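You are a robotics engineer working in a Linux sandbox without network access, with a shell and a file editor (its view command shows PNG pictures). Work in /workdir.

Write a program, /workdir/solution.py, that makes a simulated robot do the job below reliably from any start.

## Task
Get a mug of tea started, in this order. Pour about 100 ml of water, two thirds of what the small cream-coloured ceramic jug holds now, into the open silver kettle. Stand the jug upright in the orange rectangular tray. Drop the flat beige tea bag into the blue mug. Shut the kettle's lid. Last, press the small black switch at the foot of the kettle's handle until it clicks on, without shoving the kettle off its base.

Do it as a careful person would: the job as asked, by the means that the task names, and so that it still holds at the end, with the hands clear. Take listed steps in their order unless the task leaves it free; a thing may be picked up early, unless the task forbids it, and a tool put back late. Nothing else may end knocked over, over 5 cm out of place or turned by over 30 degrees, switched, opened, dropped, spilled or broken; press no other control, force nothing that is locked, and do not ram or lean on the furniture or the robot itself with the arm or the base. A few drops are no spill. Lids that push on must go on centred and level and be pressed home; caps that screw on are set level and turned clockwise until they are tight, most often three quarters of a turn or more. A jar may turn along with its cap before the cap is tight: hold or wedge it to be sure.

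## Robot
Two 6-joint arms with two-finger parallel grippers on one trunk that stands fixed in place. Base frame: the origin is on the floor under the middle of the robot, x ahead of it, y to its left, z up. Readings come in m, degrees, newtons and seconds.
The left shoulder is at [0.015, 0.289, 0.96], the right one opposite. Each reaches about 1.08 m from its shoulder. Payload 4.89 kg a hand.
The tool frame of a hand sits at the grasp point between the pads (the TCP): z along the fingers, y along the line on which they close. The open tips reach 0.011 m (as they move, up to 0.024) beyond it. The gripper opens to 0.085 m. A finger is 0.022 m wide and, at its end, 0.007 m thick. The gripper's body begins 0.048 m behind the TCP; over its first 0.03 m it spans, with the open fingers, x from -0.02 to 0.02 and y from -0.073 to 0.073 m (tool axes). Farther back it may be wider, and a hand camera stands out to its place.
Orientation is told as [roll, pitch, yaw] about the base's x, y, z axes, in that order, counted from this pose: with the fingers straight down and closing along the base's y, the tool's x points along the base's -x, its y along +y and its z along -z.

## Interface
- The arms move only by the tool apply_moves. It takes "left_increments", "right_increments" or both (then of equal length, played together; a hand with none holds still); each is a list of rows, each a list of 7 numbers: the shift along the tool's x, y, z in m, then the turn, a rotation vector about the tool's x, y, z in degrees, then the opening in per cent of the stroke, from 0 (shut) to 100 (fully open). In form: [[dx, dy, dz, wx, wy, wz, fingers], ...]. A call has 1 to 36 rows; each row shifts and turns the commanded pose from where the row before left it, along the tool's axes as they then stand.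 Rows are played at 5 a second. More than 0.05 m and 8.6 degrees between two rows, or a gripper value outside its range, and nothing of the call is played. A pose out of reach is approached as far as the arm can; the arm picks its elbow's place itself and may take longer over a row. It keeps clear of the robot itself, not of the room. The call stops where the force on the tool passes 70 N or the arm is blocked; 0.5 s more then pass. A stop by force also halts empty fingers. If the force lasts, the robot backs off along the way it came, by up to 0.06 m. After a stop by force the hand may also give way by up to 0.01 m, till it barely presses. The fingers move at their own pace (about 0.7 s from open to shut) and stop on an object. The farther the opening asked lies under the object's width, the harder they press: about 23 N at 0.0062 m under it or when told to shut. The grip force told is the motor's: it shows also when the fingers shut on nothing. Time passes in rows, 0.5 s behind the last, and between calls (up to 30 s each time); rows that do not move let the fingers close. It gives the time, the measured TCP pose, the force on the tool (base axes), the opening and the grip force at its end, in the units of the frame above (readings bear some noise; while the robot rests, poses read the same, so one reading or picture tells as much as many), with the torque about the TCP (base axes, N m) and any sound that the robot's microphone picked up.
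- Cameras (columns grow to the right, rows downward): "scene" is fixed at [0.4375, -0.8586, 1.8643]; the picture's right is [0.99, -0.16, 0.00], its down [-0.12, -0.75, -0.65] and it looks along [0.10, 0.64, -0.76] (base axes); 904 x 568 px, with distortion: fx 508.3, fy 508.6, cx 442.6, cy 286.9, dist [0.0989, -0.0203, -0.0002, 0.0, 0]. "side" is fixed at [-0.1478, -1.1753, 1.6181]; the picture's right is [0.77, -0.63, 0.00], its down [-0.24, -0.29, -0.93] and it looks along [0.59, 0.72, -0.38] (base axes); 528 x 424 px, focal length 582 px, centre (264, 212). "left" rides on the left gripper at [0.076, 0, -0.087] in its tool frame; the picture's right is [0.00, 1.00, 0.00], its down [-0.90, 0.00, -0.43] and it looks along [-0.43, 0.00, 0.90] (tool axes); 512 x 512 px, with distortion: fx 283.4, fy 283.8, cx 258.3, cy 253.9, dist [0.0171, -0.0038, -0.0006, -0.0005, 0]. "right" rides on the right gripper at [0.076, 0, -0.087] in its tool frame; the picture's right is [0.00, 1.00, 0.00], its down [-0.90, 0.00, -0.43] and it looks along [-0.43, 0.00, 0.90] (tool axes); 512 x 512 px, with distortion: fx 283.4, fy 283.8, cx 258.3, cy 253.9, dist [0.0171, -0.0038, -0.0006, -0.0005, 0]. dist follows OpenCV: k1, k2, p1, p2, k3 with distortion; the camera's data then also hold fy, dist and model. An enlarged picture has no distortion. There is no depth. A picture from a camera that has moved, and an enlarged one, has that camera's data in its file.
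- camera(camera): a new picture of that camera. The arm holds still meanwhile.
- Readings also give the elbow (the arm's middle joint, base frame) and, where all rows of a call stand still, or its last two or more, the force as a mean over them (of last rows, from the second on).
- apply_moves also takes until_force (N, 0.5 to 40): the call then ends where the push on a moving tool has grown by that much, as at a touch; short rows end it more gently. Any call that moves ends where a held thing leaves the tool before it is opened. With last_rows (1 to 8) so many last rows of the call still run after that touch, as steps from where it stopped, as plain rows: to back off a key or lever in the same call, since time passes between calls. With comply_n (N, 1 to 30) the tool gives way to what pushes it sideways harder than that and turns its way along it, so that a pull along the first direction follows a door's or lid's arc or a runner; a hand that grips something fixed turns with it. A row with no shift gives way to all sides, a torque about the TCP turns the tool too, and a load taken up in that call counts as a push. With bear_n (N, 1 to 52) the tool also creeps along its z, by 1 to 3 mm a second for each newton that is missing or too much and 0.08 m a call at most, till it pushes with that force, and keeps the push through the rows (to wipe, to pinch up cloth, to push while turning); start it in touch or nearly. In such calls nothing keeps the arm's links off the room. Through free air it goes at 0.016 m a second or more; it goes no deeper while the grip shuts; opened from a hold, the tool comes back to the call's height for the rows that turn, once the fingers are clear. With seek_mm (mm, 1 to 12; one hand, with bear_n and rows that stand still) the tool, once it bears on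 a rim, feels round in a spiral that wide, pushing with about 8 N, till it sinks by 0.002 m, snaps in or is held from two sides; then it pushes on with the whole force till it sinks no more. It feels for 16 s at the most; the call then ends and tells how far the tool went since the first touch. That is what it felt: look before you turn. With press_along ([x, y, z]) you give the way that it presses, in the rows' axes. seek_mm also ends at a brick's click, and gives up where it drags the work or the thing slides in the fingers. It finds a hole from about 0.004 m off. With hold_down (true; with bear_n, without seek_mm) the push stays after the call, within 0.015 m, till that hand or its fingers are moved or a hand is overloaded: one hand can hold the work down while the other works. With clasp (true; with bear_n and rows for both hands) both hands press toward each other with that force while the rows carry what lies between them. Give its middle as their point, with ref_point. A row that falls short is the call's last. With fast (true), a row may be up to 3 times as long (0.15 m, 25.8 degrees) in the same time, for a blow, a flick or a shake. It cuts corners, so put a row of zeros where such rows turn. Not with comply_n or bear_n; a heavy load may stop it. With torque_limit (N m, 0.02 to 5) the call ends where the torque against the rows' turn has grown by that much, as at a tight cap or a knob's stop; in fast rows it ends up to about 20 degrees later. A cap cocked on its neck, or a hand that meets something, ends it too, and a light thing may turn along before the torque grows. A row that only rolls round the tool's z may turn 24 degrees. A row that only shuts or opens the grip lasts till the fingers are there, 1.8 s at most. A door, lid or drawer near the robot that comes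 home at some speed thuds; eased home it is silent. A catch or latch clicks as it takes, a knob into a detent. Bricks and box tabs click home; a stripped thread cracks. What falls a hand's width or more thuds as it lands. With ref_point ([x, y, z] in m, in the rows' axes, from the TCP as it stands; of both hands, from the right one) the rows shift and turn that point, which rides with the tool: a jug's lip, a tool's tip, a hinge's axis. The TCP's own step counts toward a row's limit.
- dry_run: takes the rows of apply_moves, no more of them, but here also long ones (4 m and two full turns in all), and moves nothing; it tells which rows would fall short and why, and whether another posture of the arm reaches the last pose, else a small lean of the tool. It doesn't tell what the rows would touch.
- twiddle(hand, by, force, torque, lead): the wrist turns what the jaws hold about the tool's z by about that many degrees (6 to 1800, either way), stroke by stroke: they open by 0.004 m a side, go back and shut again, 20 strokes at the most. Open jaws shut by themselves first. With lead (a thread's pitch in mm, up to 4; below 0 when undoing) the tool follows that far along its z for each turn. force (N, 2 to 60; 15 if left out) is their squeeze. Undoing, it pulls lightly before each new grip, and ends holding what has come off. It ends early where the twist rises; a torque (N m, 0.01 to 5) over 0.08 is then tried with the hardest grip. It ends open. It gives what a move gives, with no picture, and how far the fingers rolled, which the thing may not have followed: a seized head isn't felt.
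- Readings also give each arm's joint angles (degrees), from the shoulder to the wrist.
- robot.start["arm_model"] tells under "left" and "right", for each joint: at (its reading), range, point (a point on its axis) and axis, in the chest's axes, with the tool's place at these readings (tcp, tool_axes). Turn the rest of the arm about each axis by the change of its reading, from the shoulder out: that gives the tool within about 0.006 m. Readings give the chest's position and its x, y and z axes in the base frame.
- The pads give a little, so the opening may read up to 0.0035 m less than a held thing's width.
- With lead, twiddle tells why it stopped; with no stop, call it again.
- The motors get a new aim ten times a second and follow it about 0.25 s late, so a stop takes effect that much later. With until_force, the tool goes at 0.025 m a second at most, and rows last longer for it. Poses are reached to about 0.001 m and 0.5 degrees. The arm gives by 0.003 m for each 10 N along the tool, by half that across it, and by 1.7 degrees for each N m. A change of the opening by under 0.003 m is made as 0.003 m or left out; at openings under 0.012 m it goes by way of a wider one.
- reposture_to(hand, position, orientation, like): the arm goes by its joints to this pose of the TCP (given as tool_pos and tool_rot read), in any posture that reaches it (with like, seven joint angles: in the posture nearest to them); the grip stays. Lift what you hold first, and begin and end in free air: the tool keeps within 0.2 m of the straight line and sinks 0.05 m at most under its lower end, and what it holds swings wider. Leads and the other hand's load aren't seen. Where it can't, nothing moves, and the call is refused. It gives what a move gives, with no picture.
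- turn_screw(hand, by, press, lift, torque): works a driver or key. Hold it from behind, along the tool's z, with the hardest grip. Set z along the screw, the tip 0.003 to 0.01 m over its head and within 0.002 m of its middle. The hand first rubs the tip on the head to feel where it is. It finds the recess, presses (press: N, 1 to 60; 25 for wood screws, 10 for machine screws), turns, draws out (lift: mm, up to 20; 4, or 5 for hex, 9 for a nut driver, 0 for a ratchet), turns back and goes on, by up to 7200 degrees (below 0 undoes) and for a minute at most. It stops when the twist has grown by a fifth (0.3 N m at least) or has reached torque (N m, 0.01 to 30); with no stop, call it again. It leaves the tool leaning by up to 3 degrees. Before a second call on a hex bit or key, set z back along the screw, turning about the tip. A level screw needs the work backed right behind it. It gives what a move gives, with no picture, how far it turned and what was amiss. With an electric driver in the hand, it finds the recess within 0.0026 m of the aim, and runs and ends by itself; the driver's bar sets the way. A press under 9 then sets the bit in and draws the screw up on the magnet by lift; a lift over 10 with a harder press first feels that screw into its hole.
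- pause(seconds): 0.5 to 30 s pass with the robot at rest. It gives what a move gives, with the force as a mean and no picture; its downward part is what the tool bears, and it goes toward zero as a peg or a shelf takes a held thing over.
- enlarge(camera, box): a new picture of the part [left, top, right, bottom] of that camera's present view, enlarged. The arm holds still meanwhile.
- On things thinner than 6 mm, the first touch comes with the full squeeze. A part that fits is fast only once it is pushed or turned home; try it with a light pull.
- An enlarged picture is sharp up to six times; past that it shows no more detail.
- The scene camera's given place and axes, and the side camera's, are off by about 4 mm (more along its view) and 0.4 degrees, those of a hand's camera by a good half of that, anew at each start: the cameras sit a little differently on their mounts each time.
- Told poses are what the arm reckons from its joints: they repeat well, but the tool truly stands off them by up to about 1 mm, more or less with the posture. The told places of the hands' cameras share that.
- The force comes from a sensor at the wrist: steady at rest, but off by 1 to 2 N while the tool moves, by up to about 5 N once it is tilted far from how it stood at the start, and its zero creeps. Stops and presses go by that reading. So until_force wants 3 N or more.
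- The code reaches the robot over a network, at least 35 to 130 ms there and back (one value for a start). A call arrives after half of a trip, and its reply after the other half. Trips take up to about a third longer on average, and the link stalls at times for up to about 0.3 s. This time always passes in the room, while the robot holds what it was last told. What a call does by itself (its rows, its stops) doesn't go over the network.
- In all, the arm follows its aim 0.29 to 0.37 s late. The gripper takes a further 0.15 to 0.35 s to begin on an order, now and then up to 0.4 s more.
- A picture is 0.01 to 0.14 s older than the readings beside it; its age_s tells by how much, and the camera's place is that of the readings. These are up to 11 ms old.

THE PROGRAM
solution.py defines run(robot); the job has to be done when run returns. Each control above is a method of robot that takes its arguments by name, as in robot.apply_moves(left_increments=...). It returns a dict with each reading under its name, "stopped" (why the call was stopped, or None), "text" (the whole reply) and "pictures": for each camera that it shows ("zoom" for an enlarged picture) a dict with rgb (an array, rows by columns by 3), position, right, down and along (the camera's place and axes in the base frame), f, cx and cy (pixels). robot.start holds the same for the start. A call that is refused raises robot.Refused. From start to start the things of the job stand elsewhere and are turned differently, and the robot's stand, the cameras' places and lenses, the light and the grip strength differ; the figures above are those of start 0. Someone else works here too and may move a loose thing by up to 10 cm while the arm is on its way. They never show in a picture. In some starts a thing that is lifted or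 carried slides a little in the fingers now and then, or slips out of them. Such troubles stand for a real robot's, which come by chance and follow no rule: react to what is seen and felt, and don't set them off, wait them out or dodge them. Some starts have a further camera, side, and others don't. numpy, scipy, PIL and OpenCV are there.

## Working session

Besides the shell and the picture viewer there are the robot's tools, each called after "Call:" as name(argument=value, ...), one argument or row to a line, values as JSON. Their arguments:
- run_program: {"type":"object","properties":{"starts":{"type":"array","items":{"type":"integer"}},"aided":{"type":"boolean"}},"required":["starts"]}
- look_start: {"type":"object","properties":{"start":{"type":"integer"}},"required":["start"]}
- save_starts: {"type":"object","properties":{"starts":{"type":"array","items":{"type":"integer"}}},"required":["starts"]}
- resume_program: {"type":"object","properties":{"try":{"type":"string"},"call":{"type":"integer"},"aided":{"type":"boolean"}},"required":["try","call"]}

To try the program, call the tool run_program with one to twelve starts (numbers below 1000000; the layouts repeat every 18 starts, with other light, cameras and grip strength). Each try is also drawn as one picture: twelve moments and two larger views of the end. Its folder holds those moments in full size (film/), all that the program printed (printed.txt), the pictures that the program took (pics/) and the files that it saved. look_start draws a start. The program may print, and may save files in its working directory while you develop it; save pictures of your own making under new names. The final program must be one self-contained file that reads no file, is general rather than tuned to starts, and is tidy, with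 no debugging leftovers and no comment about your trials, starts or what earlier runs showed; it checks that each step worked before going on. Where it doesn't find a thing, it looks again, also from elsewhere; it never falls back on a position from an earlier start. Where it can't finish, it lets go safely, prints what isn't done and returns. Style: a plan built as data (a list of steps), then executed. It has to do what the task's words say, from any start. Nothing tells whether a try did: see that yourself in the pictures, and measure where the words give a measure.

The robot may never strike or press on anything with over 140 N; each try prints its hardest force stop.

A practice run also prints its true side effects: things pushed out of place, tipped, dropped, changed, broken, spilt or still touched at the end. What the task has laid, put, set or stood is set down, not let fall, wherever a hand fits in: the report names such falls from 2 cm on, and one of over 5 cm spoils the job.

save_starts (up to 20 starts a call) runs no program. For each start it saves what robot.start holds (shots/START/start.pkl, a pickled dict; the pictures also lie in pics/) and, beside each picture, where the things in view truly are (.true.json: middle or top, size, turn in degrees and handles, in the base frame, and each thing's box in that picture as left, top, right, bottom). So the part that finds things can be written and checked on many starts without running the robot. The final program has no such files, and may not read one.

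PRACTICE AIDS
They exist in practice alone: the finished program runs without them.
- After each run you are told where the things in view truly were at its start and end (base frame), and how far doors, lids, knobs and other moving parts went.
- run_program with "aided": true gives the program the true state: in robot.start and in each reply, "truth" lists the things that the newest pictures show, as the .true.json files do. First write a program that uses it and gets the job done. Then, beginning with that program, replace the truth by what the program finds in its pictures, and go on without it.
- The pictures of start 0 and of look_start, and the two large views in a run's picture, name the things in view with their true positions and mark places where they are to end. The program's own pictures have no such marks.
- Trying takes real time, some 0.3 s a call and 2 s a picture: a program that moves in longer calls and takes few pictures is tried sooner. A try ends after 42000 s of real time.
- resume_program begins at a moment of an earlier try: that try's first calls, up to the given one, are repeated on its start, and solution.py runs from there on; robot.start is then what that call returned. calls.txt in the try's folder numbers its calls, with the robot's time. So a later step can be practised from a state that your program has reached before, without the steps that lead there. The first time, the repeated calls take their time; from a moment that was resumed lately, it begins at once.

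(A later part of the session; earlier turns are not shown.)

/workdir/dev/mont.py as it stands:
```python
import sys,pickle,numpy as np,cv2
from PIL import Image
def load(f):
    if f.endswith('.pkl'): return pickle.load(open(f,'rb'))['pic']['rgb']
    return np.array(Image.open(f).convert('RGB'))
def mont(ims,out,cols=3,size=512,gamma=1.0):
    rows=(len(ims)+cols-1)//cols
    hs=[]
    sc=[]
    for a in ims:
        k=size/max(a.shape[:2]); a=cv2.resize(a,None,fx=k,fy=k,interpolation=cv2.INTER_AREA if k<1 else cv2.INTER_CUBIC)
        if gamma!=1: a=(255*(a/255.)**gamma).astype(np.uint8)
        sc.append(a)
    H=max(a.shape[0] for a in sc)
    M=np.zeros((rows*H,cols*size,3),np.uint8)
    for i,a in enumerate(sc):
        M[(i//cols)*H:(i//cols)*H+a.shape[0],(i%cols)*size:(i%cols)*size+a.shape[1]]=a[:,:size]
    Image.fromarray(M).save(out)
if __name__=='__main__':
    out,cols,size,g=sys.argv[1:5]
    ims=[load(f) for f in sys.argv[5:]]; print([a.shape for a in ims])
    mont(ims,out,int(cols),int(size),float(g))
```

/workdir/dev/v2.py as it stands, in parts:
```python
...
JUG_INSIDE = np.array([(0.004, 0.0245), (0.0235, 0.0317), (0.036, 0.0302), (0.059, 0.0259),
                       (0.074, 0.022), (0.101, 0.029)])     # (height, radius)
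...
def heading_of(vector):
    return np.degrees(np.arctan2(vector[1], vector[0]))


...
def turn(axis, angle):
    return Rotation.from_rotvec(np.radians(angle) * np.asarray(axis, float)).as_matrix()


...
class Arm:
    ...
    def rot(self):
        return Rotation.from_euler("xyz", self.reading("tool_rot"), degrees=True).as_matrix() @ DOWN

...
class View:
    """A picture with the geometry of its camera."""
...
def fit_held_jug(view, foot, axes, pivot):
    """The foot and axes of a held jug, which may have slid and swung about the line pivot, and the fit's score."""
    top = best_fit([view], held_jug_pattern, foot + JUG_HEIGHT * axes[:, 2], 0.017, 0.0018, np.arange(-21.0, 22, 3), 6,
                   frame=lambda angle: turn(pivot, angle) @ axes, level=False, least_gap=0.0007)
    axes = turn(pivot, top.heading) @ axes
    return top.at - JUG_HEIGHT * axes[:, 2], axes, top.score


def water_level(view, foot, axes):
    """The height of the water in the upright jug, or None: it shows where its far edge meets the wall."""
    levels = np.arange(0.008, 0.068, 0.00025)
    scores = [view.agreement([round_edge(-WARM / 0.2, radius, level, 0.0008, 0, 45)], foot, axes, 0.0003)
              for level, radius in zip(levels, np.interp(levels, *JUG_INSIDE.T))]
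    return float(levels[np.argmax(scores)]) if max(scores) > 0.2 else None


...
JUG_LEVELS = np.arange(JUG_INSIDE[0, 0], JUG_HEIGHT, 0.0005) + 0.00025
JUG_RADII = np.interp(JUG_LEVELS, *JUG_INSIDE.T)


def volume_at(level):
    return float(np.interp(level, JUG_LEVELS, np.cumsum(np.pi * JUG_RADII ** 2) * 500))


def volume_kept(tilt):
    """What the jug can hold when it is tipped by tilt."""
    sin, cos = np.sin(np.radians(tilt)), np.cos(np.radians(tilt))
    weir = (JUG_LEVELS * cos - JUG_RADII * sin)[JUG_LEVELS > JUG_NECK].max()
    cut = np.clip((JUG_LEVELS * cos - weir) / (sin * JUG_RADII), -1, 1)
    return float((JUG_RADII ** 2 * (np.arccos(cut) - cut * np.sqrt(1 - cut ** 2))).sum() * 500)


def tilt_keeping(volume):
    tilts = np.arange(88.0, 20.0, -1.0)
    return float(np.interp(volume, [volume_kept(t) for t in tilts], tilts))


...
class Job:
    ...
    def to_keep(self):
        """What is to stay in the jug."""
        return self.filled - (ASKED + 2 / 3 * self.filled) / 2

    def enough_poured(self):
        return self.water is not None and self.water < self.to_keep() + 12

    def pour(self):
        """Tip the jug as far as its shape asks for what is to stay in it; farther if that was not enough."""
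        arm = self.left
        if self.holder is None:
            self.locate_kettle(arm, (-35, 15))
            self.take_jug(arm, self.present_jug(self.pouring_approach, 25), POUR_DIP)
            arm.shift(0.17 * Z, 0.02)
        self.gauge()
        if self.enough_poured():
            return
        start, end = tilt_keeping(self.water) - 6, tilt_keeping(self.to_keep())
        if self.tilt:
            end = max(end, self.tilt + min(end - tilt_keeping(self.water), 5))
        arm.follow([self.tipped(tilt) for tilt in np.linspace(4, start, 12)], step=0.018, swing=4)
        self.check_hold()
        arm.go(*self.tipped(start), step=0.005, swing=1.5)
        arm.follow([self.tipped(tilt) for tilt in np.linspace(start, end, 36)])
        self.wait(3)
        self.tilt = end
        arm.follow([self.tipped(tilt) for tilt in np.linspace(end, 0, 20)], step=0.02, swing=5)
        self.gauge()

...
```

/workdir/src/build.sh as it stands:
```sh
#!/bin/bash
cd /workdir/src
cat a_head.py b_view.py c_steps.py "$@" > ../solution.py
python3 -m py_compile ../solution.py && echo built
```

View /workdir/runs/028_start1021/film.png

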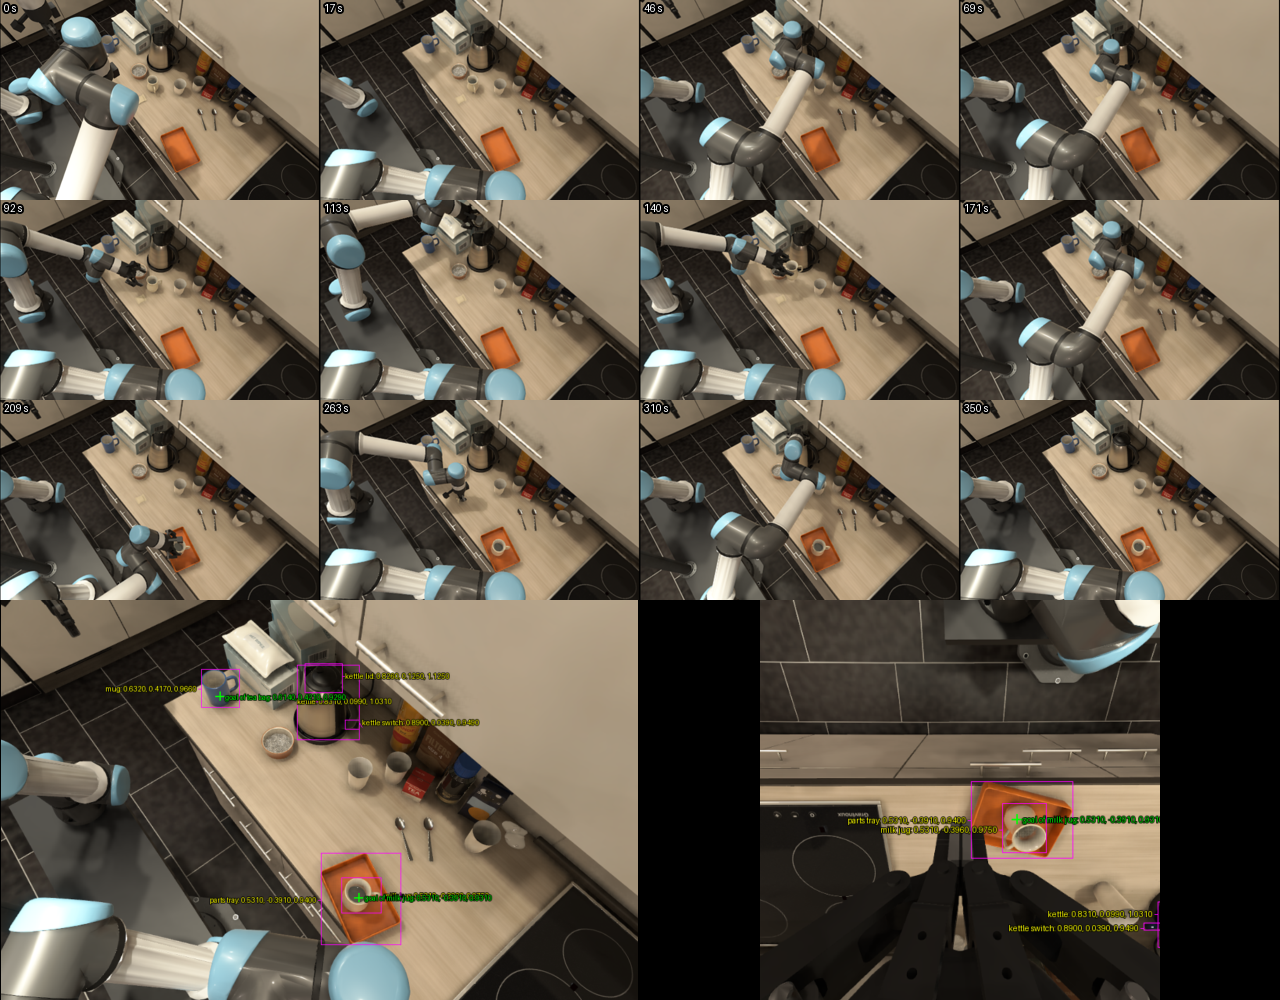

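```bash
cd /workdir; cat > dev/poured.py <<'EOF'
import sys,glob,json; sys.path.insert(0,'/workdir/dev')
import numpy as np, off
from PIL import Image
m=off.load()
C=np.array([[0,1,0],[-0.903,0,-0.4295],[-0.4295,0,0.903]])
ims=[]
for run in sorted(glob.glob(sys.argv[1])):
    out=[]
    for f in sorted(glob.glob(run+'/pics/*zoom.json')):
        p=json.load(open(f)); A=np.array([p['right'],p['down'],p['along']]); rot=m.Rotation.from_matrix(A.T@C).as_matrix()
        pos=np.array(p['position'])-rot@m.CAMERA; dip=np.degrees(np.arcsin(-rot[2,2]))
        if not(18<dip<45 and abs(rot[2,1])<0.1 and rot[2,0]>0 and 1.15<pos[2]<1.24 and p['f']>900): continue
        p['rgb']=np.array(Image.open(f[:-4]+'png').convert('RGB')); v=m.View(p)
        axes=m.turn(m.Z,m.heading_of(rot[:,2])); foot=pos-m.JUG_NECK*m.Z+0.005*rot[:,2]
        foot,axes,s=m.fit_held_jug(v,foot,axes,rot[:,1]); lv=m.water_level(v,foot,axes)
        if s>0.3 and lv: out.append(round(m.volume_at(lv))); ims.append(f[:-4]+'png')
    print(run[5:],out,'poured',out[0]-out[-1] if out else None, 'share %.2f'%(1-out[-1]/out[0]) if out else '')
open('/tmp/ims','w').write(' '.join(ims))
EOF
python3 dev/poured.py 'runs/028*'; python3 dev/mont.py view/a.png 6 213 1 $(cat /tmp/ims) >/dev/null
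```

```text
028_start1017 [] poured None 
028_start1018 [] poured None 
028_start1019 [] poured None 
028_start1020 [] poured None 
028_start1021 [] poured None 
028_start1022 [] poured None Traceback (most recent call last):
  File "/workdir/dev/mont.py", line 22, in <module>
    mont(ims,out,int(cols),int(size),float(g))
    ~~~~^^^^^^^^^^^^^^^^^^^^^^^^^^^^^^^^^^^^^^
  File "/workdir/dev/mont.py", line 14, in mont
    H=max(a.shape[0] for a in sc)
ValueError: max() iterable argument is empty
```

View /workdir/view/a.png

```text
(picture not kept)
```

```bash
cd /workdir; sed -i "s/ and p\['f'\]>900//" dev/poured.py; python3 dev/poured.py 'runs/028*'; python3 dev/mont.py view/a.png 6 213 1 $(cat /tmp/ims) >/dev/null
```

```text
028_start1017 [130, 44] poured 86 share 0.66
028_start1018 [126, 45] poured 81 share 0.64
028_start1019 [133, 128, 40] poured 93 share 0.70
028_start1020 [131, 43] poured 88 share 0.67
028_start1021 [129, 44] poured 85 share 0.66
028_start1022 [132, 48] poured 84 share 0.64
```

View /workdir/view/a.png

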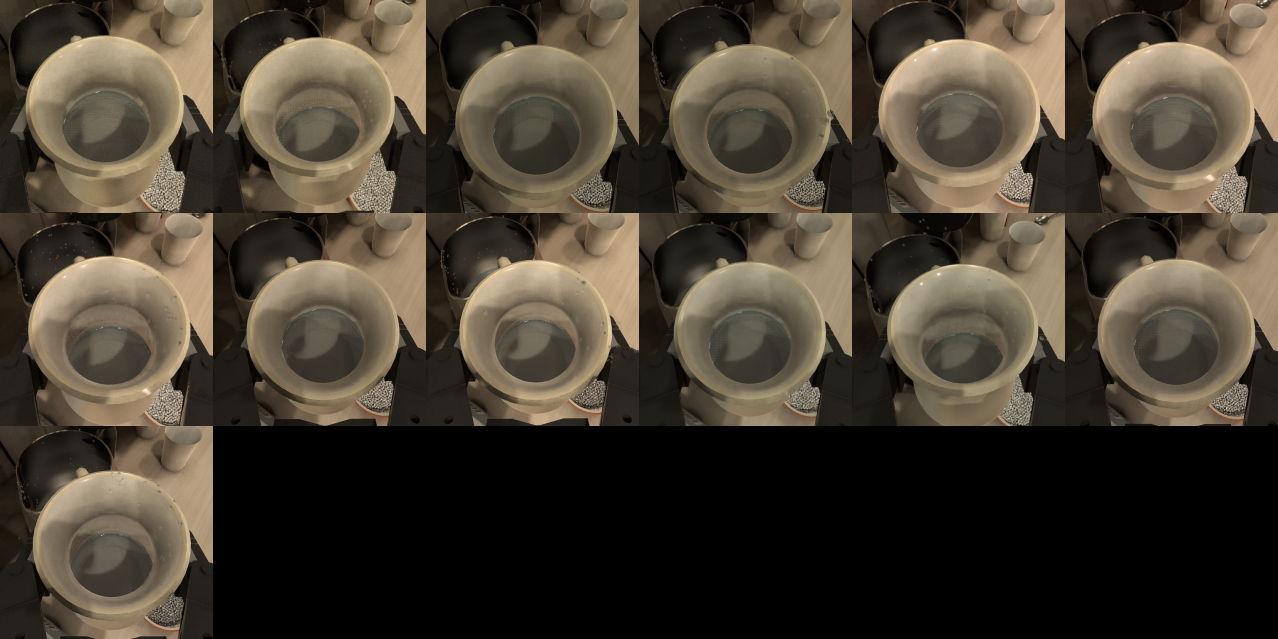

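```bash
cd /workdir; cat src/z_weigh.py src/z_mug.py; for r in runs/01[3-8]* runs/011*; do if grep -q "weigh\|mug level" $r/solution.py 2>/dev/null; then echo "## $r"; cut -c1-200 $r/printed.txt | head -30; fi; done
```

```text
def weigh(job, tag, n=14):
    a = job.left; at = job.things['jug'].at
    job.carry(at + 0.14 * Z, job.taken_by); job.carry(at + 0.03 * Z, job.taken_by, 0.012); job.check_hold(); job.carry(at + 0.006 * Z, job.taken_by, 0.007)
    a.touch(-0.02 * Z, 4); low, rot = a.pos + 0.0005 * Z, a.rot
    def f():
        job.wait(0.6); return job.reply['left_mean force'][2]
    F = []
    for i in range(n):
        a.set_grip(0.072); F.append(f()); a.set_grip(0); a.follow([(low + 0.005 * Z, rot)], 0.005); F.append(f())
        if i < n - 1: a.follow([(low, rot)], 0.0025)
    F = np.array(F); d = np.r_[F[1:-1:2] - (F[:-2:2] + F[2::2]) / 2]
    print(tag, 'weight %.3f +- %.3f' % (-d.mean(), d.std() / len(d) ** .5), 'median %.3f' % -np.median(d))
    a.shift(0.015 * Z, 0.005); job.check_hold(); a.shift(0.17 * Z, 0.02)
def exp(job):
    a = job.left; job.search(); job.locate_kettle(a, (-35, 15))
    job.take_jug(a, job.present_jug(job.pouring_approach, 25), POUR_DIP); a.shift(0.17 * Z, 0.02)
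    start = 45
    for end in (None, 70, 77, 84, 102):
        if end:
            a.follow([job.tipped(t) for t in np.linspace(4, start, 12)], step=0.018, swing=4)
            a.follow([job.tipped(t) for t in np.linspace(start, end, 36 if end == 70 else 18)]); job.wait(3)
            print('  reached', np.degrees(np.arccos((a.rot @ job.in_hand[1])[2, 2])).round(1))
            a.follow([job.tipped(t) for t in np.linspace(end, 0, 20)], step=0.02, swing=5); start = end - 6
        a.go(*job.tipped(0), step=0.02, swing=4); job.wait(2); v, foot, axes = job.check_hold()
        weigh(job, 'tilt %s level %s lean %.1f' % (end, water_level(v, foot, axes), np.degrees(np.arccos(axes[2, 2]))))
def run(robot): exp(Job(robot))
def exp(job):
    a = job.left; job.search(); mug = job.inspect(a, 'mug'); job.peer_into_mug()
    job.take_jug(a, job.present_jug(job.pouring_approach, 25), POUR_DIP); a.shift(0.17 * Z, 0.02)
    job.kettle = Thing(mug.at - (KETTLE_RIM - MUG_HEIGHT + 0.012) * Z + 0.006 * az(-78), -78)
    job.kettle.at += 0.05 * Z; job.gauge(); job.kettle.at -= 0.05 * Z; print('level', LOG['fits'][-1])
    a.go(*job.tipped(4), step=0.01)
    a.follow([job.tipped(t) for t in np.linspace(4, 48, 12)], step=0.018, swing=4)
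    a.follow([job.tipped(t) for t in np.linspace(48, 104, 100)]); job.wait(6)
    a.follow([job.tipped(t) for t in np.linspace(104, 0, 26)], step=0.02, swing=5)
    a.shift(0.05 * Z); job.check_hold(); job.put_jug_back(); job.inspect(a, 'mug'); job.peer_into_mug()
    for d in (0.04 * Y, -0.08 * Y, 0.04 * Y - 0.05 * X):
        a.shift(d); job.peer_into_mug()
def run(robot): exp(Job(robot))
## runs/017_start0
tilt None level 0.05250000000000004 lean 0.4 weight 3.515 +- 0.064 median 3.525
  reached 70.0
tilt 70 level 0.02900000000000002 lean 0.2 weight 2.974 +- 0.038 median 2.965
  reached 77.3
tilt 77 level 0.021250000000000012 lean 0.1 weight 2.732 +- 0.062 median 2.755
  reached 84.3
tilt 84 level 0.014000000000000005 lean 0.2 weight 2.600 +- 0.041 median 2.610
  reached 101.7
tilt 102 level None lean 3.7 weight 2.419 +- 0.050 median 2.385
## runs/017_start304
tilt None level 0.05075000000000004 lean 1.0 weight 3.524 +- 0.107 median 3.530
  reached 70.0
tilt 70 level 0.026000000000000016 lean 0.6 weight 2.936 +- 0.086 median 2.960
  reached 76.9
tilt 77 level 0.021500000000000012 lean 0.3 weight 2.599 +- 0.091 median 2.610
  reached 84.2
tilt 84 level 0.012250000000000004 lean 1.7 weight 2.468 +- 0.102 median 2.430
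  reached 102.0
tilt 102 level None lean 14.5 weight 2.321 +- 0.106 median 2.305
```

```bash
cd /workdir/src; python3 - <<'EOF'
c=open('c_steps.py').read()
c=c.replace('''JUG_RADII = np.interp(JUG_LEVELS, *JUG_INSIDE.T)
''','''JUG_RADII = np.interp(JUG_LEVELS, *JUG_INSIDE.T)
CLING = 2.0     # water stands a little above the edge that it runs over, which takes this much more tilt
''')
c=c.replace('''    return float(np.interp(volume, [volume_kept(t) for t in tilts], tilts))''','''    return float(np.interp(volume, [volume_kept(t) for t in tilts], tilts)) + CLING''')
c=c.replace("start, end = tilt_keeping(self.water) - 6,","start, end = tilt_keeping(self.water) - 8,")
c=c.replace("self.water < self.to_keep() + 12","self.water < self.to_keep() + 10")
open('c_steps.py','w').write(c)
EOF
./build.sh; cp ../solution.py ../dev/v3.py; diff ../dev/v2.py ../dev/v3.py; awk 'length>120' ../solution.py
```

```text
built
594a595
> CLING = 2.0     # water stands a little above the edge that it runs over, which takes this much more tilt
611c612
<     return float(np.interp(volume, [volume_kept(t) for t in tilts], tilts))
---
>     return float(np.interp(volume, [volume_kept(t) for t in tilts], tilts)) + CLING
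881c882
<         return self.water is not None and self.water < self.to_keep() + 12
---
>         return self.water is not None and self.water < self.to_keep() + 10
893c894
<         start, end = tilt_keeping(self.water) - 6, tilt_keeping(self.to_keep())
---
>         start, end = tilt_keeping(self.water) - 8, tilt_keeping(self.to_keep())
```

Call:
run_program(
  starts=[1023,1024,1025,1026,1027,1028],
)

```text
start 1023: the program ran to its end; ended at 336 s after 186 calls; force stops 0; side effects: none; picture: runs/029_start1023/film.png
truly, at the start (base frame, m): milk jug middle [0.636, -0.087, 0.971], turned 165.0 degrees; kettle middle [0.831, 0.199, 1.031], turned -78.0 degrees; parts tray middle [0.508, -0.41, 0.94], turned -6.0 degrees; tea bag middle [0.55, 0.08, 0.924]; mug middle [0.574, 0.531, 0.966], turned 25.0 degrees; kettle lid middle [0.836, 0.181, 1.177], turned to 82.0 degrees (shut 0.0, open 82.0); kettle switch middle [0.89, 0.138, 0.958], turned to -0.0 degrees (shut 0.0, open 14.0)
truly, at the end (base frame, m): milk jug middle [0.513, -0.417, 0.975], turned -133.0 degrees; kettle middle [0.831, 0.199, 1.031], turned -78.0 degrees; parts tray middle [0.508, -0.41, 0.94], turned -6.0 degrees; tea bag middle [0.554, 0.524, 0.937]; mug middle [0.574, 0.531, 0.966], turned 25.0 degrees; kettle lid middle [0.826, 0.225, 1.125], turned to -0.0 degrees (shut 0.0, open 82.0); kettle switch middle [0.89, 0.139, 0.949], turned to 14.0 degrees (shut 0.0, open 14.0)
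truly, parts that move: kettle lid turns from 0 (shut) to 82 (open) degrees: 82 at the start, -0 to 82 on the way, -0 at the end; kettle switch turns from 0 (shut) to 14 (open) degrees: -0 at the start, -0 to 14 on the way, 14 at the end; glass cupboard door turns from 0 (shut) to 100 (open) degrees: 0 at the start, 0 to 0 on the way, 0 at the end; mug cupboard door turns from 0 (shut) to 100 (open) degrees: 0 at the start, 0 to 0 on the way, 0 at the end; cutlery drawer slides from 0 (shut) to 420 (open) mm: 0 at the start, 0 to 0 on the way, 0 at the end; utensil drawer slides from 0 (shut) to 420 (open) mm: 0 at the start, 0 to 0 on the way, 0 at the end; hob power key slides from 0 (shut) to 2 (open) mm: -0 at the start, -0 to -0 on the way, -0 at the end; hob minus key slides from 0 (shut) to 2 (open) mm: -0 at the start, -0 to -0 on the way, -0 at the end
Done: find the things
Done: pour the water into the kettle
Done: put the jug down for the other hand
Done: stand the jug in the tray
Done: drop the tea bag into the mug
Done: shut the kettle's lid
Done: press the kettle's switch
Done: take the hands away

start 1024: the program ran to its end; ended at 345 s after 197 calls; force stops 0; side effects: none; picture: runs/029_start1024/film.png
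truly, at the start (base frame, m): milk jug middle [0.552, -0.153, 0.971], turned 120.0 degrees; kettle middle [0.831, 0.149, 1.031], turned -78.0 degrees; parts tray middle [0.561, -0.531, 0.94], turned 143.0 degrees; tea bag middle [0.55, 0.03, 0.924]; mug middle [0.53, 0.466, 0.966], turned 75.0 degrees; kettle lid middle [0.836, 0.13, 1.177], turned to 82.0 degrees (shut 0.0, open 82.0); kettle switch middle [0.89, 0.088, 0.958], turned to -0.0 degrees (shut 0.0, open 14.0)
truly, at the end (base frame, m): milk jug middle [0.552, -0.522, 0.974], turned -145.0 degrees; kettle middle [0.831, 0.149, 1.031], turned -78.0 degrees; parts tray middle [0.561, -0.531, 0.94], turned 143.0 degrees; tea bag middle [0.528, 0.449, 0.937]; mug middle [0.53, 0.466, 0.966], turned 75.0 degrees; kettle lid middle [0.826, 0.175, 1.125], turned to -0.0 degrees (shut 0.0, open 82.0); kettle switch middle [0.89, 0.089, 0.949], turned to 14.0 degrees (shut 0.0, open 14.0)
truly, parts that move: kettle lid turns from 0 (shut) to 82 (open) degrees: 82 at the start, -0 to 82 on the way, -0 at the end; kettle switch turns from 0 (shut) to 14 (open) degrees: -0 at the start, -0 to 14 on the way, 14 at the end; glass cupboard door turns from 0 (shut) to 100 (open) degrees: 0 at the start, 0 to 0 on the way, 0 at the end; cutlery drawer slides from 0 (shut) to 420 (open) mm: 0 at the start, 0 to 0 on the way, 0 at the end; utensil drawer slides from 0 (shut) to 420 (open) mm: 0 at the start, 0 to 0 on the way, 0 at the end
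Done: find the things
Done: pour the water into the kettle
Done: put the jug down for the other hand
Done: stand the jug in the tray
Done: drop the tea bag into the mug
Done: shut the kettle's lid
Done: press the kettle's switch
Done: take the hands away

start 1025: the program ran to its end; ended at 318 s after 166 calls; force stops 0; side effects: none; picture: runs/029_start1025/film.png
truly, at the start (base frame, m): milk jug middle [0.632, -0.212, 0.971], turned -149.0 degrees; kettle middle [0.881, 0.149, 1.031], turned -78.0 degrees; parts tray middle [0.588, -0.53, 0.94], turned 75.0 degrees; tea bag middle [0.6, 0.03, 0.924]; mug middle [0.653, 0.446, 0.966], turned 149.0 degrees; kettle lid middle [0.886, 0.13, 1.177], turned to 82.0 degrees (shut 0.0, open 82.0); kettle switch middle [0.94, 0.088, 0.958], turned to -0.0 degrees (shut 0.0, open 14.0)
truly, at the end (base frame, m): milk jug middle [0.592, -0.541, 0.975], turned -147.0 degrees; kettle middle [0.881, 0.149, 1.031], turned -78.0 degrees; parts tray middle [0.588, -0.53, 0.94], turned 75.0 degrees; tea bag middle [0.666, 0.428, 0.935]; mug middle [0.653, 0.446, 0.966], turned 149.0 degrees; kettle lid middle [0.876, 0.175, 1.125], turned to -0.0 degrees (shut 0.0, open 82.0); kettle switch middle [0.94, 0.089, 0.949], turned to 14.0 degrees (shut 0.0, open 14.0)
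truly, parts that move: kettle lid turns from 0 (shut) to 82 (open) degrees: 82 at the start, -0 to 82 on the way, -0 at the end; kettle switch turns from 0 (shut) to 14 (open) degrees: -0 at the start, -0 to 14 on the way, 14 at the end; cutlery drawer slides from 0 (shut) to 420 (open) mm: 0 at the start, 0 to 0 on the way, 0 at the end; utensil drawer slides from 0 (shut) to 420 (open) mm: 0 at the start, 0 to 0 on the way, 0 at the end; hob power key slides from 0 (shut) to 2 (open) mm: -0 at the start, -0 to -0 on the way, -0 at the end; hob minus key slides from 0 (shut) to 2 (open) mm: -0 at the start, -0 to -0 on the way, -0 at the end
Done: find the things
Done: pour the water into the kettle
Done: put the jug down for the other hand
Done: stand the jug in the tray
Done: drop the tea bag into the mug
Done: shut the kettle's lid
Done: press the kettle's switch
Done: take the hands away

start 1026: the program ran to its end; ended at 360 s after 195 calls; force stops 0; side effects: none; picture: runs/029_start1026/film.png
truly, at the start (base frame, m): milk jug middle [0.526, -0.176, 0.971], turned -4.0 degrees; kettle middle [0.831, 0.099, 1.031], turned -78.0 degrees; parts tray middle [0.614, -0.518, 0.94], turned 68.0 degrees; tea bag middle [0.55, -0.02, 0.924]; mug middle [0.583, 0.374, 0.966], turned -72.0 degrees; kettle lid middle [0.836, 0.081, 1.177], turned to 82.0 degrees (shut 0.0, open 82.0); kettle switch middle [0.89, 0.038, 0.958], turned to -0.0 degrees (shut 0.0, open 14.0)
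truly, at the end (base frame, m): milk jug middle [0.612, -0.52, 0.975], turned -138.0 degrees; kettle middle [0.831, 0.099, 1.031], turned -78.0 degrees; parts tray middle [0.614, -0.518, 0.94], turned 68.0 degrees; tea bag middle [0.577, 0.392, 0.934]; mug middle [0.583, 0.374, 0.966], turned -72.0 degrees; kettle lid middle [0.826, 0.125, 1.125], turned to -0.0 degrees (shut 0.0, open 82.0); kettle switch middle [0.89, 0.039, 0.949], turned to 14.0 degrees (shut 0.0, open 14.0)
truly, parts that move: kettle lid turns from 0 (shut) to 82 (open) degrees: 82 at the start, -0 to 82 on the way, -0 at the end; kettle switch turns from 0 (shut) to 14 (open) degrees: -0 at the start, -0 to 14 on the way, 14 at the end; glass cupboard door turns from 0 (shut) to 100 (open) degrees: 0 at the start, 0 to 0 on the way, 0 at the end; mug cupboard door turns from 0 (shut) to 100 (open) degrees: 0 at the start, 0 to 0 on the way, 0 at the end; cutlery drawer slides from 0 (shut) to 420 (open) mm: 0 at the start, 0 to 0 on the way, 0 at the end; utensil drawer slides from 0 (shut) to 420 (open) mm: 0 at the start, 0 to 0 on the way, 0 at the end
Done: find the things
Done: pour the water into the kettle
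Done: put the jug down for the other hand
Done: stand the jug in the tray
Done: drop the tea bag into the mug
Done: shut the kettle's lid
Done: press the kettle's switch
Done: take the hands away

start 1027: the program ran to its end; ended at 351 s after 199 calls; force stops 0; side effects: none; picture: runs/029_start1027/film.png
truly, at the start (base frame, m): milk jug middle [0.653, -0.06, 0.971], turned -90.0 degrees; kettle middle [0.881, 0.199, 1.031], turned -78.0 degrees; parts tray middle [0.64, -0.28, 0.94], turned 0.0 degrees; tea bag middle [0.6, 0.08, 0.924]; mug middle [0.63, 0.401, 0.966], turned -90.0 degrees; kettle lid middle [0.886, 0.18, 1.177], turned to 82.0 degrees (shut 0.0, open 82.0); kettle switch middle [0.94, 0.138, 0.958], turned to -0.0 degrees (shut 0.0, open 14.0)
truly, at the end (base frame, m): milk jug middle [0.655, -0.336, 0.975], turned -114.0 degrees; kettle middle [0.881, 0.199, 1.031], turned -78.0 degrees; parts tray middle [0.64, -0.28, 0.94], turned 0.0 degrees; tea bag middle [0.63, 0.42, 0.933]; mug middle [0.63, 0.401, 0.966], turned -90.0 degrees; kettle lid middle [0.876, 0.225, 1.125], turned to -0.0 degrees (shut 0.0, open 82.0); kettle switch middle [0.94, 0.138, 0.949], turned to 14.0 degrees (shut 0.0, open 14.0)
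truly, parts that move: kettle lid turns from 0 (shut) to 82 (open) degrees: 82 at the start, -0 to 82 on the way, -0 at the end; kettle switch turns from 0 (shut) to 14 (open) degrees: -0 at the start, -0 to 14 on the way, 14 at the end; cutlery drawer slides from 0 (shut) to 420 (open) mm: 0 at the start, 0 to 0 on the way, 0 at the end; utensil drawer slides from 0 (shut) to 420 (open) mm: 0 at the start, 0 to 0 on the way, 0 at the end
Done: find the things
Done: pour the water into the kettle
Done: put the jug down for the other hand
Done: stand the jug in the tray
Done: drop the tea bag into the mug
Done: shut the kettle's lid
Done: press the kettle's switch
Done: take the hands away

start 1028: the program ran to its end; ended at 336 s after 189 calls; force stops 0; side effects: none; picture: runs/029_start1028/film.png
truly, at the start (base frame, m): milk jug middle [0.517, -0.106, 0.971], turned 125.0 degrees; kettle middle [0.831, 0.149, 1.031], turned -78.0 degrees; parts tray middle [0.551, -0.43, 0.94], turned -5.0 degrees; tea bag middle [0.55, 0.03, 0.924]; mug middle [0.5, 0.508, 0.966], turned -7.0 degrees; kettle lid middle [0.836, 0.13, 1.177], turned to 82.0 degrees (shut 0.0, open 82.0); kettle switch middle [0.89, 0.088, 0.958], turned to -0.0 degrees (shut 0.0, open 14.0)
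truly, at the end (base frame, m): milk jug middle [0.553, -0.434, 0.975], turned -132.0 degrees; kettle middle [0.831, 0.149, 1.031], turned -78.0 degrees; parts tray middle [0.551, -0.43, 0.94], turned -5.0 degrees; tea bag middle [0.48, 0.513, 0.933]; mug middle [0.5, 0.508, 0.966], turned -7.0 degrees; kettle lid middle [0.826, 0.175, 1.125], turned to -0.0 degrees (shut 0.0, open 82.0); kettle switch middle [0.89, 0.089, 0.949], turned to 14.0 degrees (shut 0.0, open 14.0)
truly, parts that move: kettle lid turns from 0 (shut) to 82 (open) degrees: 82 at the start, -0 to 82 on the way, -0 at the end; kettle switch turns from 0 (shut) to 14 (open) degrees: -0 at the start, -0 to 14 on the way, 14 at the end; glass cupboard door turns from 0 (shut) to 100 (open) degrees: 0 at the start, 0 to 0 on the way, 0 at the end; cutlery drawer slides from 0 (shut) to 420 (open) mm: 0 at the start, 0 to 0 on the way, 0 at the end; utensil drawer slides from 0 (shut) to 420 (open) mm: 0 at the start, 0 to 0 on the way, 0 at the end
Done: find the things
Done: pour the water into the kettle
Done: put the jug down for the other hand
Done: stand the jug in the tray
Done: drop the tea bag into the mug
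Done: shut the kettle's lid
Done: press the kettle's switch
Done: take the hands away
```

```bash
cd /workdir; cmp solution.py dev/v3.py && echo same; python3 dev/poured.py 'runs/029*'; python3 dev/mont.py view/a.png 6 213 1 $(cat /tmp/ims) >/dev/null
```

```text
same
029_start1023 [131, 35] poured 96 share 0.73
029_start1024 [130, 41] poured 89 share 0.68
029_start1025 [132, 42] poured 90 share 0.68
029_start1026 [129, 28] poured 101 share 0.78
029_start1027 [132, 129, 38] poured 94 share 0.71
029_start1028 [132, 129, 39] poured 93 share 0.70
```

View /workdir/view/a.png

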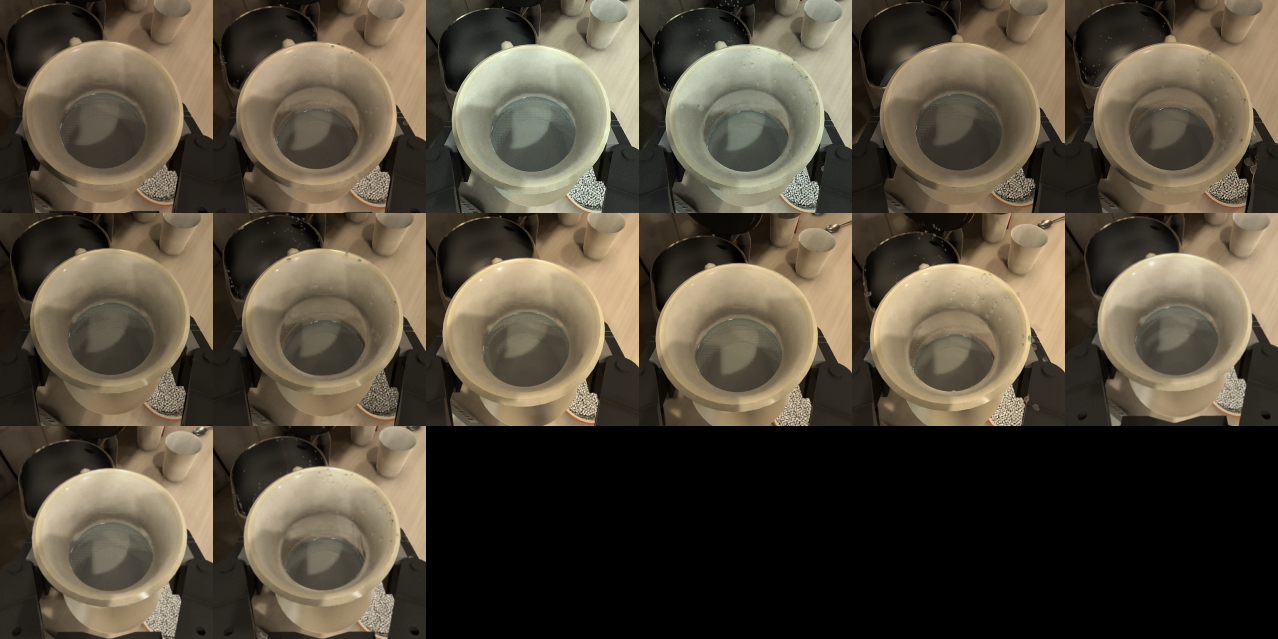

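Call:
run_program(
  starts=[1029,1030,1031,1032,1033,1034],
)

```text
start 1029: the program ran to its end; ended at 339 s after 189 calls; force stops 0; side effects: none; picture: runs/030_start1029/film.png
truly, at the start (base frame, m): milk jug middle [0.491, -0.245, 0.971], turned -6.0 degrees; kettle middle [0.831, 0.149, 1.031], turned -78.0 degrees; parts tray middle [0.667, -0.512, 0.94], turned -110.0 degrees; tea bag middle [0.55, 0.03, 0.924]; mug middle [0.566, 0.426, 0.966], turned -125.0 degrees; kettle lid middle [0.836, 0.131, 1.177], turned to 82.0 degrees (shut 0.0, open 82.0); kettle switch middle [0.89, 0.088, 0.958], turned to -0.0 degrees (shut 0.0, open 14.0)
truly, at the end (base frame, m): milk jug middle [0.677, -0.522, 0.975], turned -135.0 degrees; kettle middle [0.831, 0.149, 1.031], turned -78.0 degrees; parts tray middle [0.667, -0.512, 0.94], turned -110.0 degrees; tea bag middle [0.577, 0.45, 0.936]; mug middle [0.567, 0.427, 0.966], turned -124.0 degrees; kettle lid middle [0.826, 0.175, 1.125], turned to -0.0 degrees (shut 0.0, open 82.0); kettle switch middle [0.89, 0.089, 0.949], turned to 14.0 degrees (shut 0.0, open 14.0)
truly, parts that move: kettle lid turns from 0 (shut) to 82 (open) degrees: 82 at the start, -0 to 82 on the way, -0 at the end; kettle switch turns from 0 (shut) to 14 (open) degrees: -0 at the start, -0 to 14 on the way, 14 at the end; glass cupboard door turns from 0 (shut) to 100 (open) degrees: 0 at the start, 0 to 0 on the way, 0 at the end; cutlery drawer slides from 0 (shut) to 420 (open) mm: 0 at the start, 0 to 0 on the way, 0 at the end; utensil drawer slides from 0 (shut) to 420 (open) mm: 0 at the start, 0 to 0 on the way, 0 at the end; hob power key slides from 0 (shut) to 2 (open) mm: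 -0 at the start, -0 to -0 on the way, -0 at the end
Done: find the things
Done: pour the water into the kettle
Done: put the jug down for the other hand
Done: stand the jug in the tray
Done: drop the tea bag into the mug
Done: shut the kettle's lid
Done: press the kettle's switch
Done: take the hands away

start 1030: the program ran to its end; ended at 338 s after 193 calls; force stops 0; side effects: none; picture: runs/030_start1030/film.png
truly, at the start (base frame, m): milk jug middle [0.633, -0.287, 0.971], turned -107.0 degrees; kettle middle [0.931, 0.049, 1.031], turned -78.0 degrees; parts tray middle [0.679, -0.467, 0.94], turned 6.0 degrees; tea bag middle [0.65, -0.07, 0.924]; mug middle [0.618, 0.397, 0.966], turned 9.0 degrees; kettle lid middle [0.936, 0.03, 1.177], turned to 82.0 degrees (shut 0.0, open 82.0); kettle switch middle [0.99, -0.012, 0.958], turned to -0.0 degrees (shut 0.0, open 14.0)
truly, at the end (base frame, m): milk jug middle [0.689, -0.474, 0.975], turned -133.0 degrees; kettle middle [0.931, 0.049, 1.031], turned -78.0 degrees; parts tray middle [0.679, -0.467, 0.94], turned 6.0 degrees; tea bag middle [0.606, 0.388, 0.935]; mug middle [0.618, 0.397, 0.966], turned 9.0 degrees; kettle lid middle [0.926, 0.075, 1.125], turned to -0.0 degrees (shut 0.0, open 82.0); kettle switch middle [0.99, -0.012, 0.949], turned to 14.0 degrees (shut 0.0, open 14.0)
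truly, parts that move: kettle lid turns from 0 (shut) to 82 (open) degrees: 82 at the start, -0 to 82 on the way, -0 at the end; kettle switch turns from 0 (shut) to 14 (open) degrees: -0 at the start, -0 to 14 on the way, 14 at the end; cutlery drawer slides from 0 (shut) to 420 (open) mm: 0 at the start, 0 to 0 on the way, 0 at the end; utensil drawer slides from 0 (shut) to 420 (open) mm: 0 at the start, 0 to 0 on the way, 0 at the end
Done: find the things
Done: pour the water into the kettle
Done: put the jug down for the other hand
Done: stand the jug in the tray
Done: drop the tea bag into the mug
Done: shut the kettle's lid
Done: press the kettle's switch
Done: take the hands away

start 1031: the program ran to its end; ended at 343 s after 193 calls; force stops 0; side effects: none; picture: runs/030_start1031/film.png
truly, at the start (base frame, m): milk jug middle [0.559, -0.185, 0.971], turned 139.0 degrees; kettle middle [0.831, 0.149, 1.031], turned -78.0 degrees; parts tray middle [0.606, -0.452, 0.94], turned -166.0 degrees; tea bag middle [0.55, 0.03, 0.924]; mug middle [0.551, 0.351, 0.966], turned -47.0 degrees; kettle lid middle [0.836, 0.13, 1.177], turned to 82.0 degrees (shut 0.0, open 82.0); kettle switch middle [0.89, 0.088, 0.958], turned to -0.0 degrees (shut 0.0, open 14.0)
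truly, at the end (base frame, m): milk jug middle [0.615, -0.461, 0.975], turned -133.0 degrees; kettle middle [0.831, 0.149, 1.031], turned -78.0 degrees; parts tray middle [0.606, -0.452, 0.94], turned -166.0 degrees; tea bag middle [0.535, 0.359, 0.936]; mug middle [0.551, 0.351, 0.966], turned -47.0 degrees; kettle lid middle [0.826, 0.175, 1.125], turned to -0.0 degrees (shut 0.0, open 82.0); kettle switch middle [0.89, 0.088, 0.949], turned to 14.0 degrees (shut 0.0, open 14.0)
truly, parts that move: kettle lid turns from 0 (shut) to 82 (open) degrees: 82 at the start, -0 to 82 on the way, -0 at the end; kettle switch turns from 0 (shut) to 14 (open) degrees: -0 at the start, -0 to 14 on the way, 14 at the end; glass cupboard door turns from 0 (shut) to 100 (open) degrees: 0 at the start, 0 to 0 on the way, 0 at the end; cutlery drawer slides from 0 (shut) to 420 (open) mm: 0 at the start, 0 to 0 on the way, 0 at the end; utensil drawer slides from 0 (shut) to 420 (open) mm: 0 at the start, 0 to 0 on the way, 0 at the end
Done: find the things
Done: pour the water into the kettle
Done: put the jug down for the other hand
Done: stand the jug in the tray
Done: drop the tea bag into the mug
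Done: shut the kettle's lid
Done: press the kettle's switch
Done: take the hands away

start 1032: the program ran to its end; ended at 340 s after 189 calls; force stops 0; side effects: none; picture: runs/030_start1032/film.png
truly, at the start (base frame, m): milk jug middle [0.52, 0.045, 0.971], turned 13.0 degrees; kettle middle [0.831, 0.249, 1.031], turned -78.0 degrees; parts tray middle [0.682, -0.438, 0.94], turned -81.0 degrees; tea bag middle [0.55, 0.13, 0.924]; mug middle [0.523, 0.263, 0.966], turned 133.0 degrees; kettle lid middle [0.836, 0.23, 1.177], turned to 82.0 degrees (shut 0.0, open 82.0); kettle switch middle [0.89, 0.188, 0.958], turned to -0.0 degrees (shut 0.0, open 14.0)
truly, at the end (base frame, m): milk jug middle [0.691, -0.445, 0.975], turned -129.0 degrees; kettle middle [0.831, 0.249, 1.031], turned -78.0 degrees; parts tray middle [0.682, -0.438, 0.94], turned -81.0 degrees; tea bag middle [0.537, 0.245, 0.936]; mug middle [0.523, 0.263, 0.966], turned 133.0 degrees; kettle lid middle [0.826, 0.275, 1.125], turned to -0.0 degrees (shut 0.0, open 82.0); kettle switch middle [0.89, 0.189, 0.949], turned to 14.0 degrees (shut 0.0, open 14.0)
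truly, parts that move: kettle lid turns from 0 (shut) to 82 (open) degrees: 82 at the start, -0 to 82 on the way, -0 at the end; kettle switch turns from 0 (shut) to 14 (open) degrees: -0 at the start, -0 to 14 on the way, 14 at the end; glass cupboard door turns from 0 (shut) to 100 (open) degrees: 0 at the start, 0 to 0 on the way, 0 at the end; mug cupboard door turns from 0 (shut) to 100 (open) degrees: 0 at the start, 0 to 0 on the way, 0 at the end; cutlery drawer slides from 0 (shut) to 420 (open) mm: 0 at the start, 0 to 0 on the way, 0 at the end; utensil drawer slides from 0 (shut) to 420 (open) mm: 0 at the start, 0 to 0 on the way, 0 at the end
Done: find the things
Done: pour the water into the kettle
Done: put the jug down for the other hand
Done: stand the jug in the tray
Done: drop the tea bag into the mug
Done: shut the kettle's lid
Done: press the kettle's switch
Done: take the hands away

start 1033: the program ran to its end; ended at 323 s after 179 calls; force stops 0; side effects: none; picture: runs/030_start1033/film.png
truly, at the start (base frame, m): milk jug middle [0.577, -0.073, 0.971], turned -125.0 degrees; kettle middle [0.881, 0.149, 1.031], turned -78.0 degrees; parts tray middle [0.613, -0.34, 0.94], turned 149.0 degrees; tea bag middle [0.6, 0.03, 0.924]; mug middle [0.624, 0.436, 0.966], turned -144.0 degrees; kettle lid middle [0.886, 0.13, 1.177], turned to 82.0 degrees (shut 0.0, open 82.0); kettle switch middle [0.94, 0.088, 0.958], turned to -0.0 degrees (shut 0.0, open 14.0)
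truly, at the end (base frame, m): milk jug middle [0.595, -0.388, 0.975], turned -121.0 degrees; kettle middle [0.881, 0.149, 1.031], turned -78.0 degrees; parts tray middle [0.613, -0.34, 0.94], turned 149.0 degrees; tea bag middle [0.636, 0.446, 0.936]; mug middle [0.624, 0.436, 0.966], turned -144.0 degrees; kettle lid middle [0.876, 0.175, 1.125], turned to -0.0 degrees (shut 0.0, open 82.0); kettle switch middle [0.94, 0.089, 0.949], turned to 14.0 degrees (shut 0.0, open 14.0)
truly, parts that move: kettle lid turns from 0 (shut) to 82 (open) degrees: 82 at the start, -0 to 82 on the way, -0 at the end; kettle switch turns from 0 (shut) to 14 (open) degrees: -0 at the start, -0 to 14 on the way, 14 at the end; cutlery drawer slides from 0 (shut) to 420 (open) mm: 0 at the start, 0 to 0 on the way, 0 at the end; utensil drawer slides from 0 (shut) to 420 (open) mm: 0 at the start, 0 to 0 on the way, 0 at the end
Done: find the things
Done: pour the water into the kettle
Done: put the jug down for the other hand
Done: stand the jug in the tray
Done: drop the tea bag into the mug
Done: shut the kettle's lid
Done: press the kettle's switch
Done: take the hands away

start 1034: the program ran to its end; ended at 392 s after 216 calls; force stops 0; side effects: none; picture: runs/030_start1034/film.png
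truly, at the start (base frame, m): milk jug middle [0.629, -0.083, 0.971], turned 29.0 degrees; kettle middle [0.881, 0.199, 1.031], turned -78.0 degrees; parts tray middle [0.627, -0.477, 0.94], turned 45.0 degrees; tea bag middle [0.6, 0.08, 0.924]; mug middle [0.552, 0.238, 0.966], turned 40.0 degrees; kettle lid middle [0.886, 0.18, 1.177], turned to 82.0 degrees (shut 0.0, open 82.0); kettle switch middle [0.94, 0.138, 0.958], turned to -0.0 degrees (shut 0.0, open 14.0)
truly, at the end (base frame, m): milk jug middle [0.635, -0.486, 0.975], turned -135.0 degrees; kettle middle [0.881, 0.199, 1.031], turned -78.0 degrees; parts tray middle [0.627, -0.477, 0.94], turned 45.0 degrees; tea bag middle [0.538, 0.224, 0.939]; mug middle [0.552, 0.238, 0.966], turned 40.0 degrees; kettle lid middle [0.876, 0.225, 1.125], turned to -0.0 degrees (shut 0.0, open 82.0); kettle switch middle [0.94, 0.139, 0.949], turned to 14.0 degrees (shut 0.0, open 14.0)
truly, parts that move: kettle lid turns from 0 (shut) to 82 (open) degrees: 82 at the start, -0 to 82 on the way, -0 at the end; kettle switch turns from 0 (shut) to 14 (open) degrees: -0 at the start, -0 to 14 on the way, 14 at the end; cutlery drawer slides from 0 (shut) to 420 (open) mm: 0 at the start, 0 to 0 on the way, 0 at the end; utensil drawer slides from 0 (shut) to 420 (open) mm: 0 at the start, 0 to 0 on the way, 0 at the end
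Done: find the things
Done: pour the water into the kettle
Done: put the jug down for the other hand
Done: stand the jug in the tray
Done: drop the tea bag into the mug
Done: shut the kettle's lid
Done: press the kettle's switch
Done: take the hands away
```

```bash
cd /workdir; python3 dev/poured.py 'runs/030*'; python3 - <<'EOF'
import glob
fs=sorted(glob.glob('/workdir/runs/030_start1034/pics/*zoom.png')); print(len(fs)); open('/tmp/ims2','w').write(' '.join(fs))
EOF
python3 dev/mont.py view/a.png 10 128 1 $(cat /tmp/ims2) >/dev/null
```

```text
030_start1029 [132, 43] poured 89 share 0.67
030_start1030 [133, 44] poured 89 share 0.67
030_start1031 [131, 39] poured 92 share 0.70
030_start1032 [129, 36] poured 93 share 0.72
030_start1033 [131, 130, 40, 37] poured 94 share 0.72
030_start1034 [131, 46] poured 85 share 0.65
49
```

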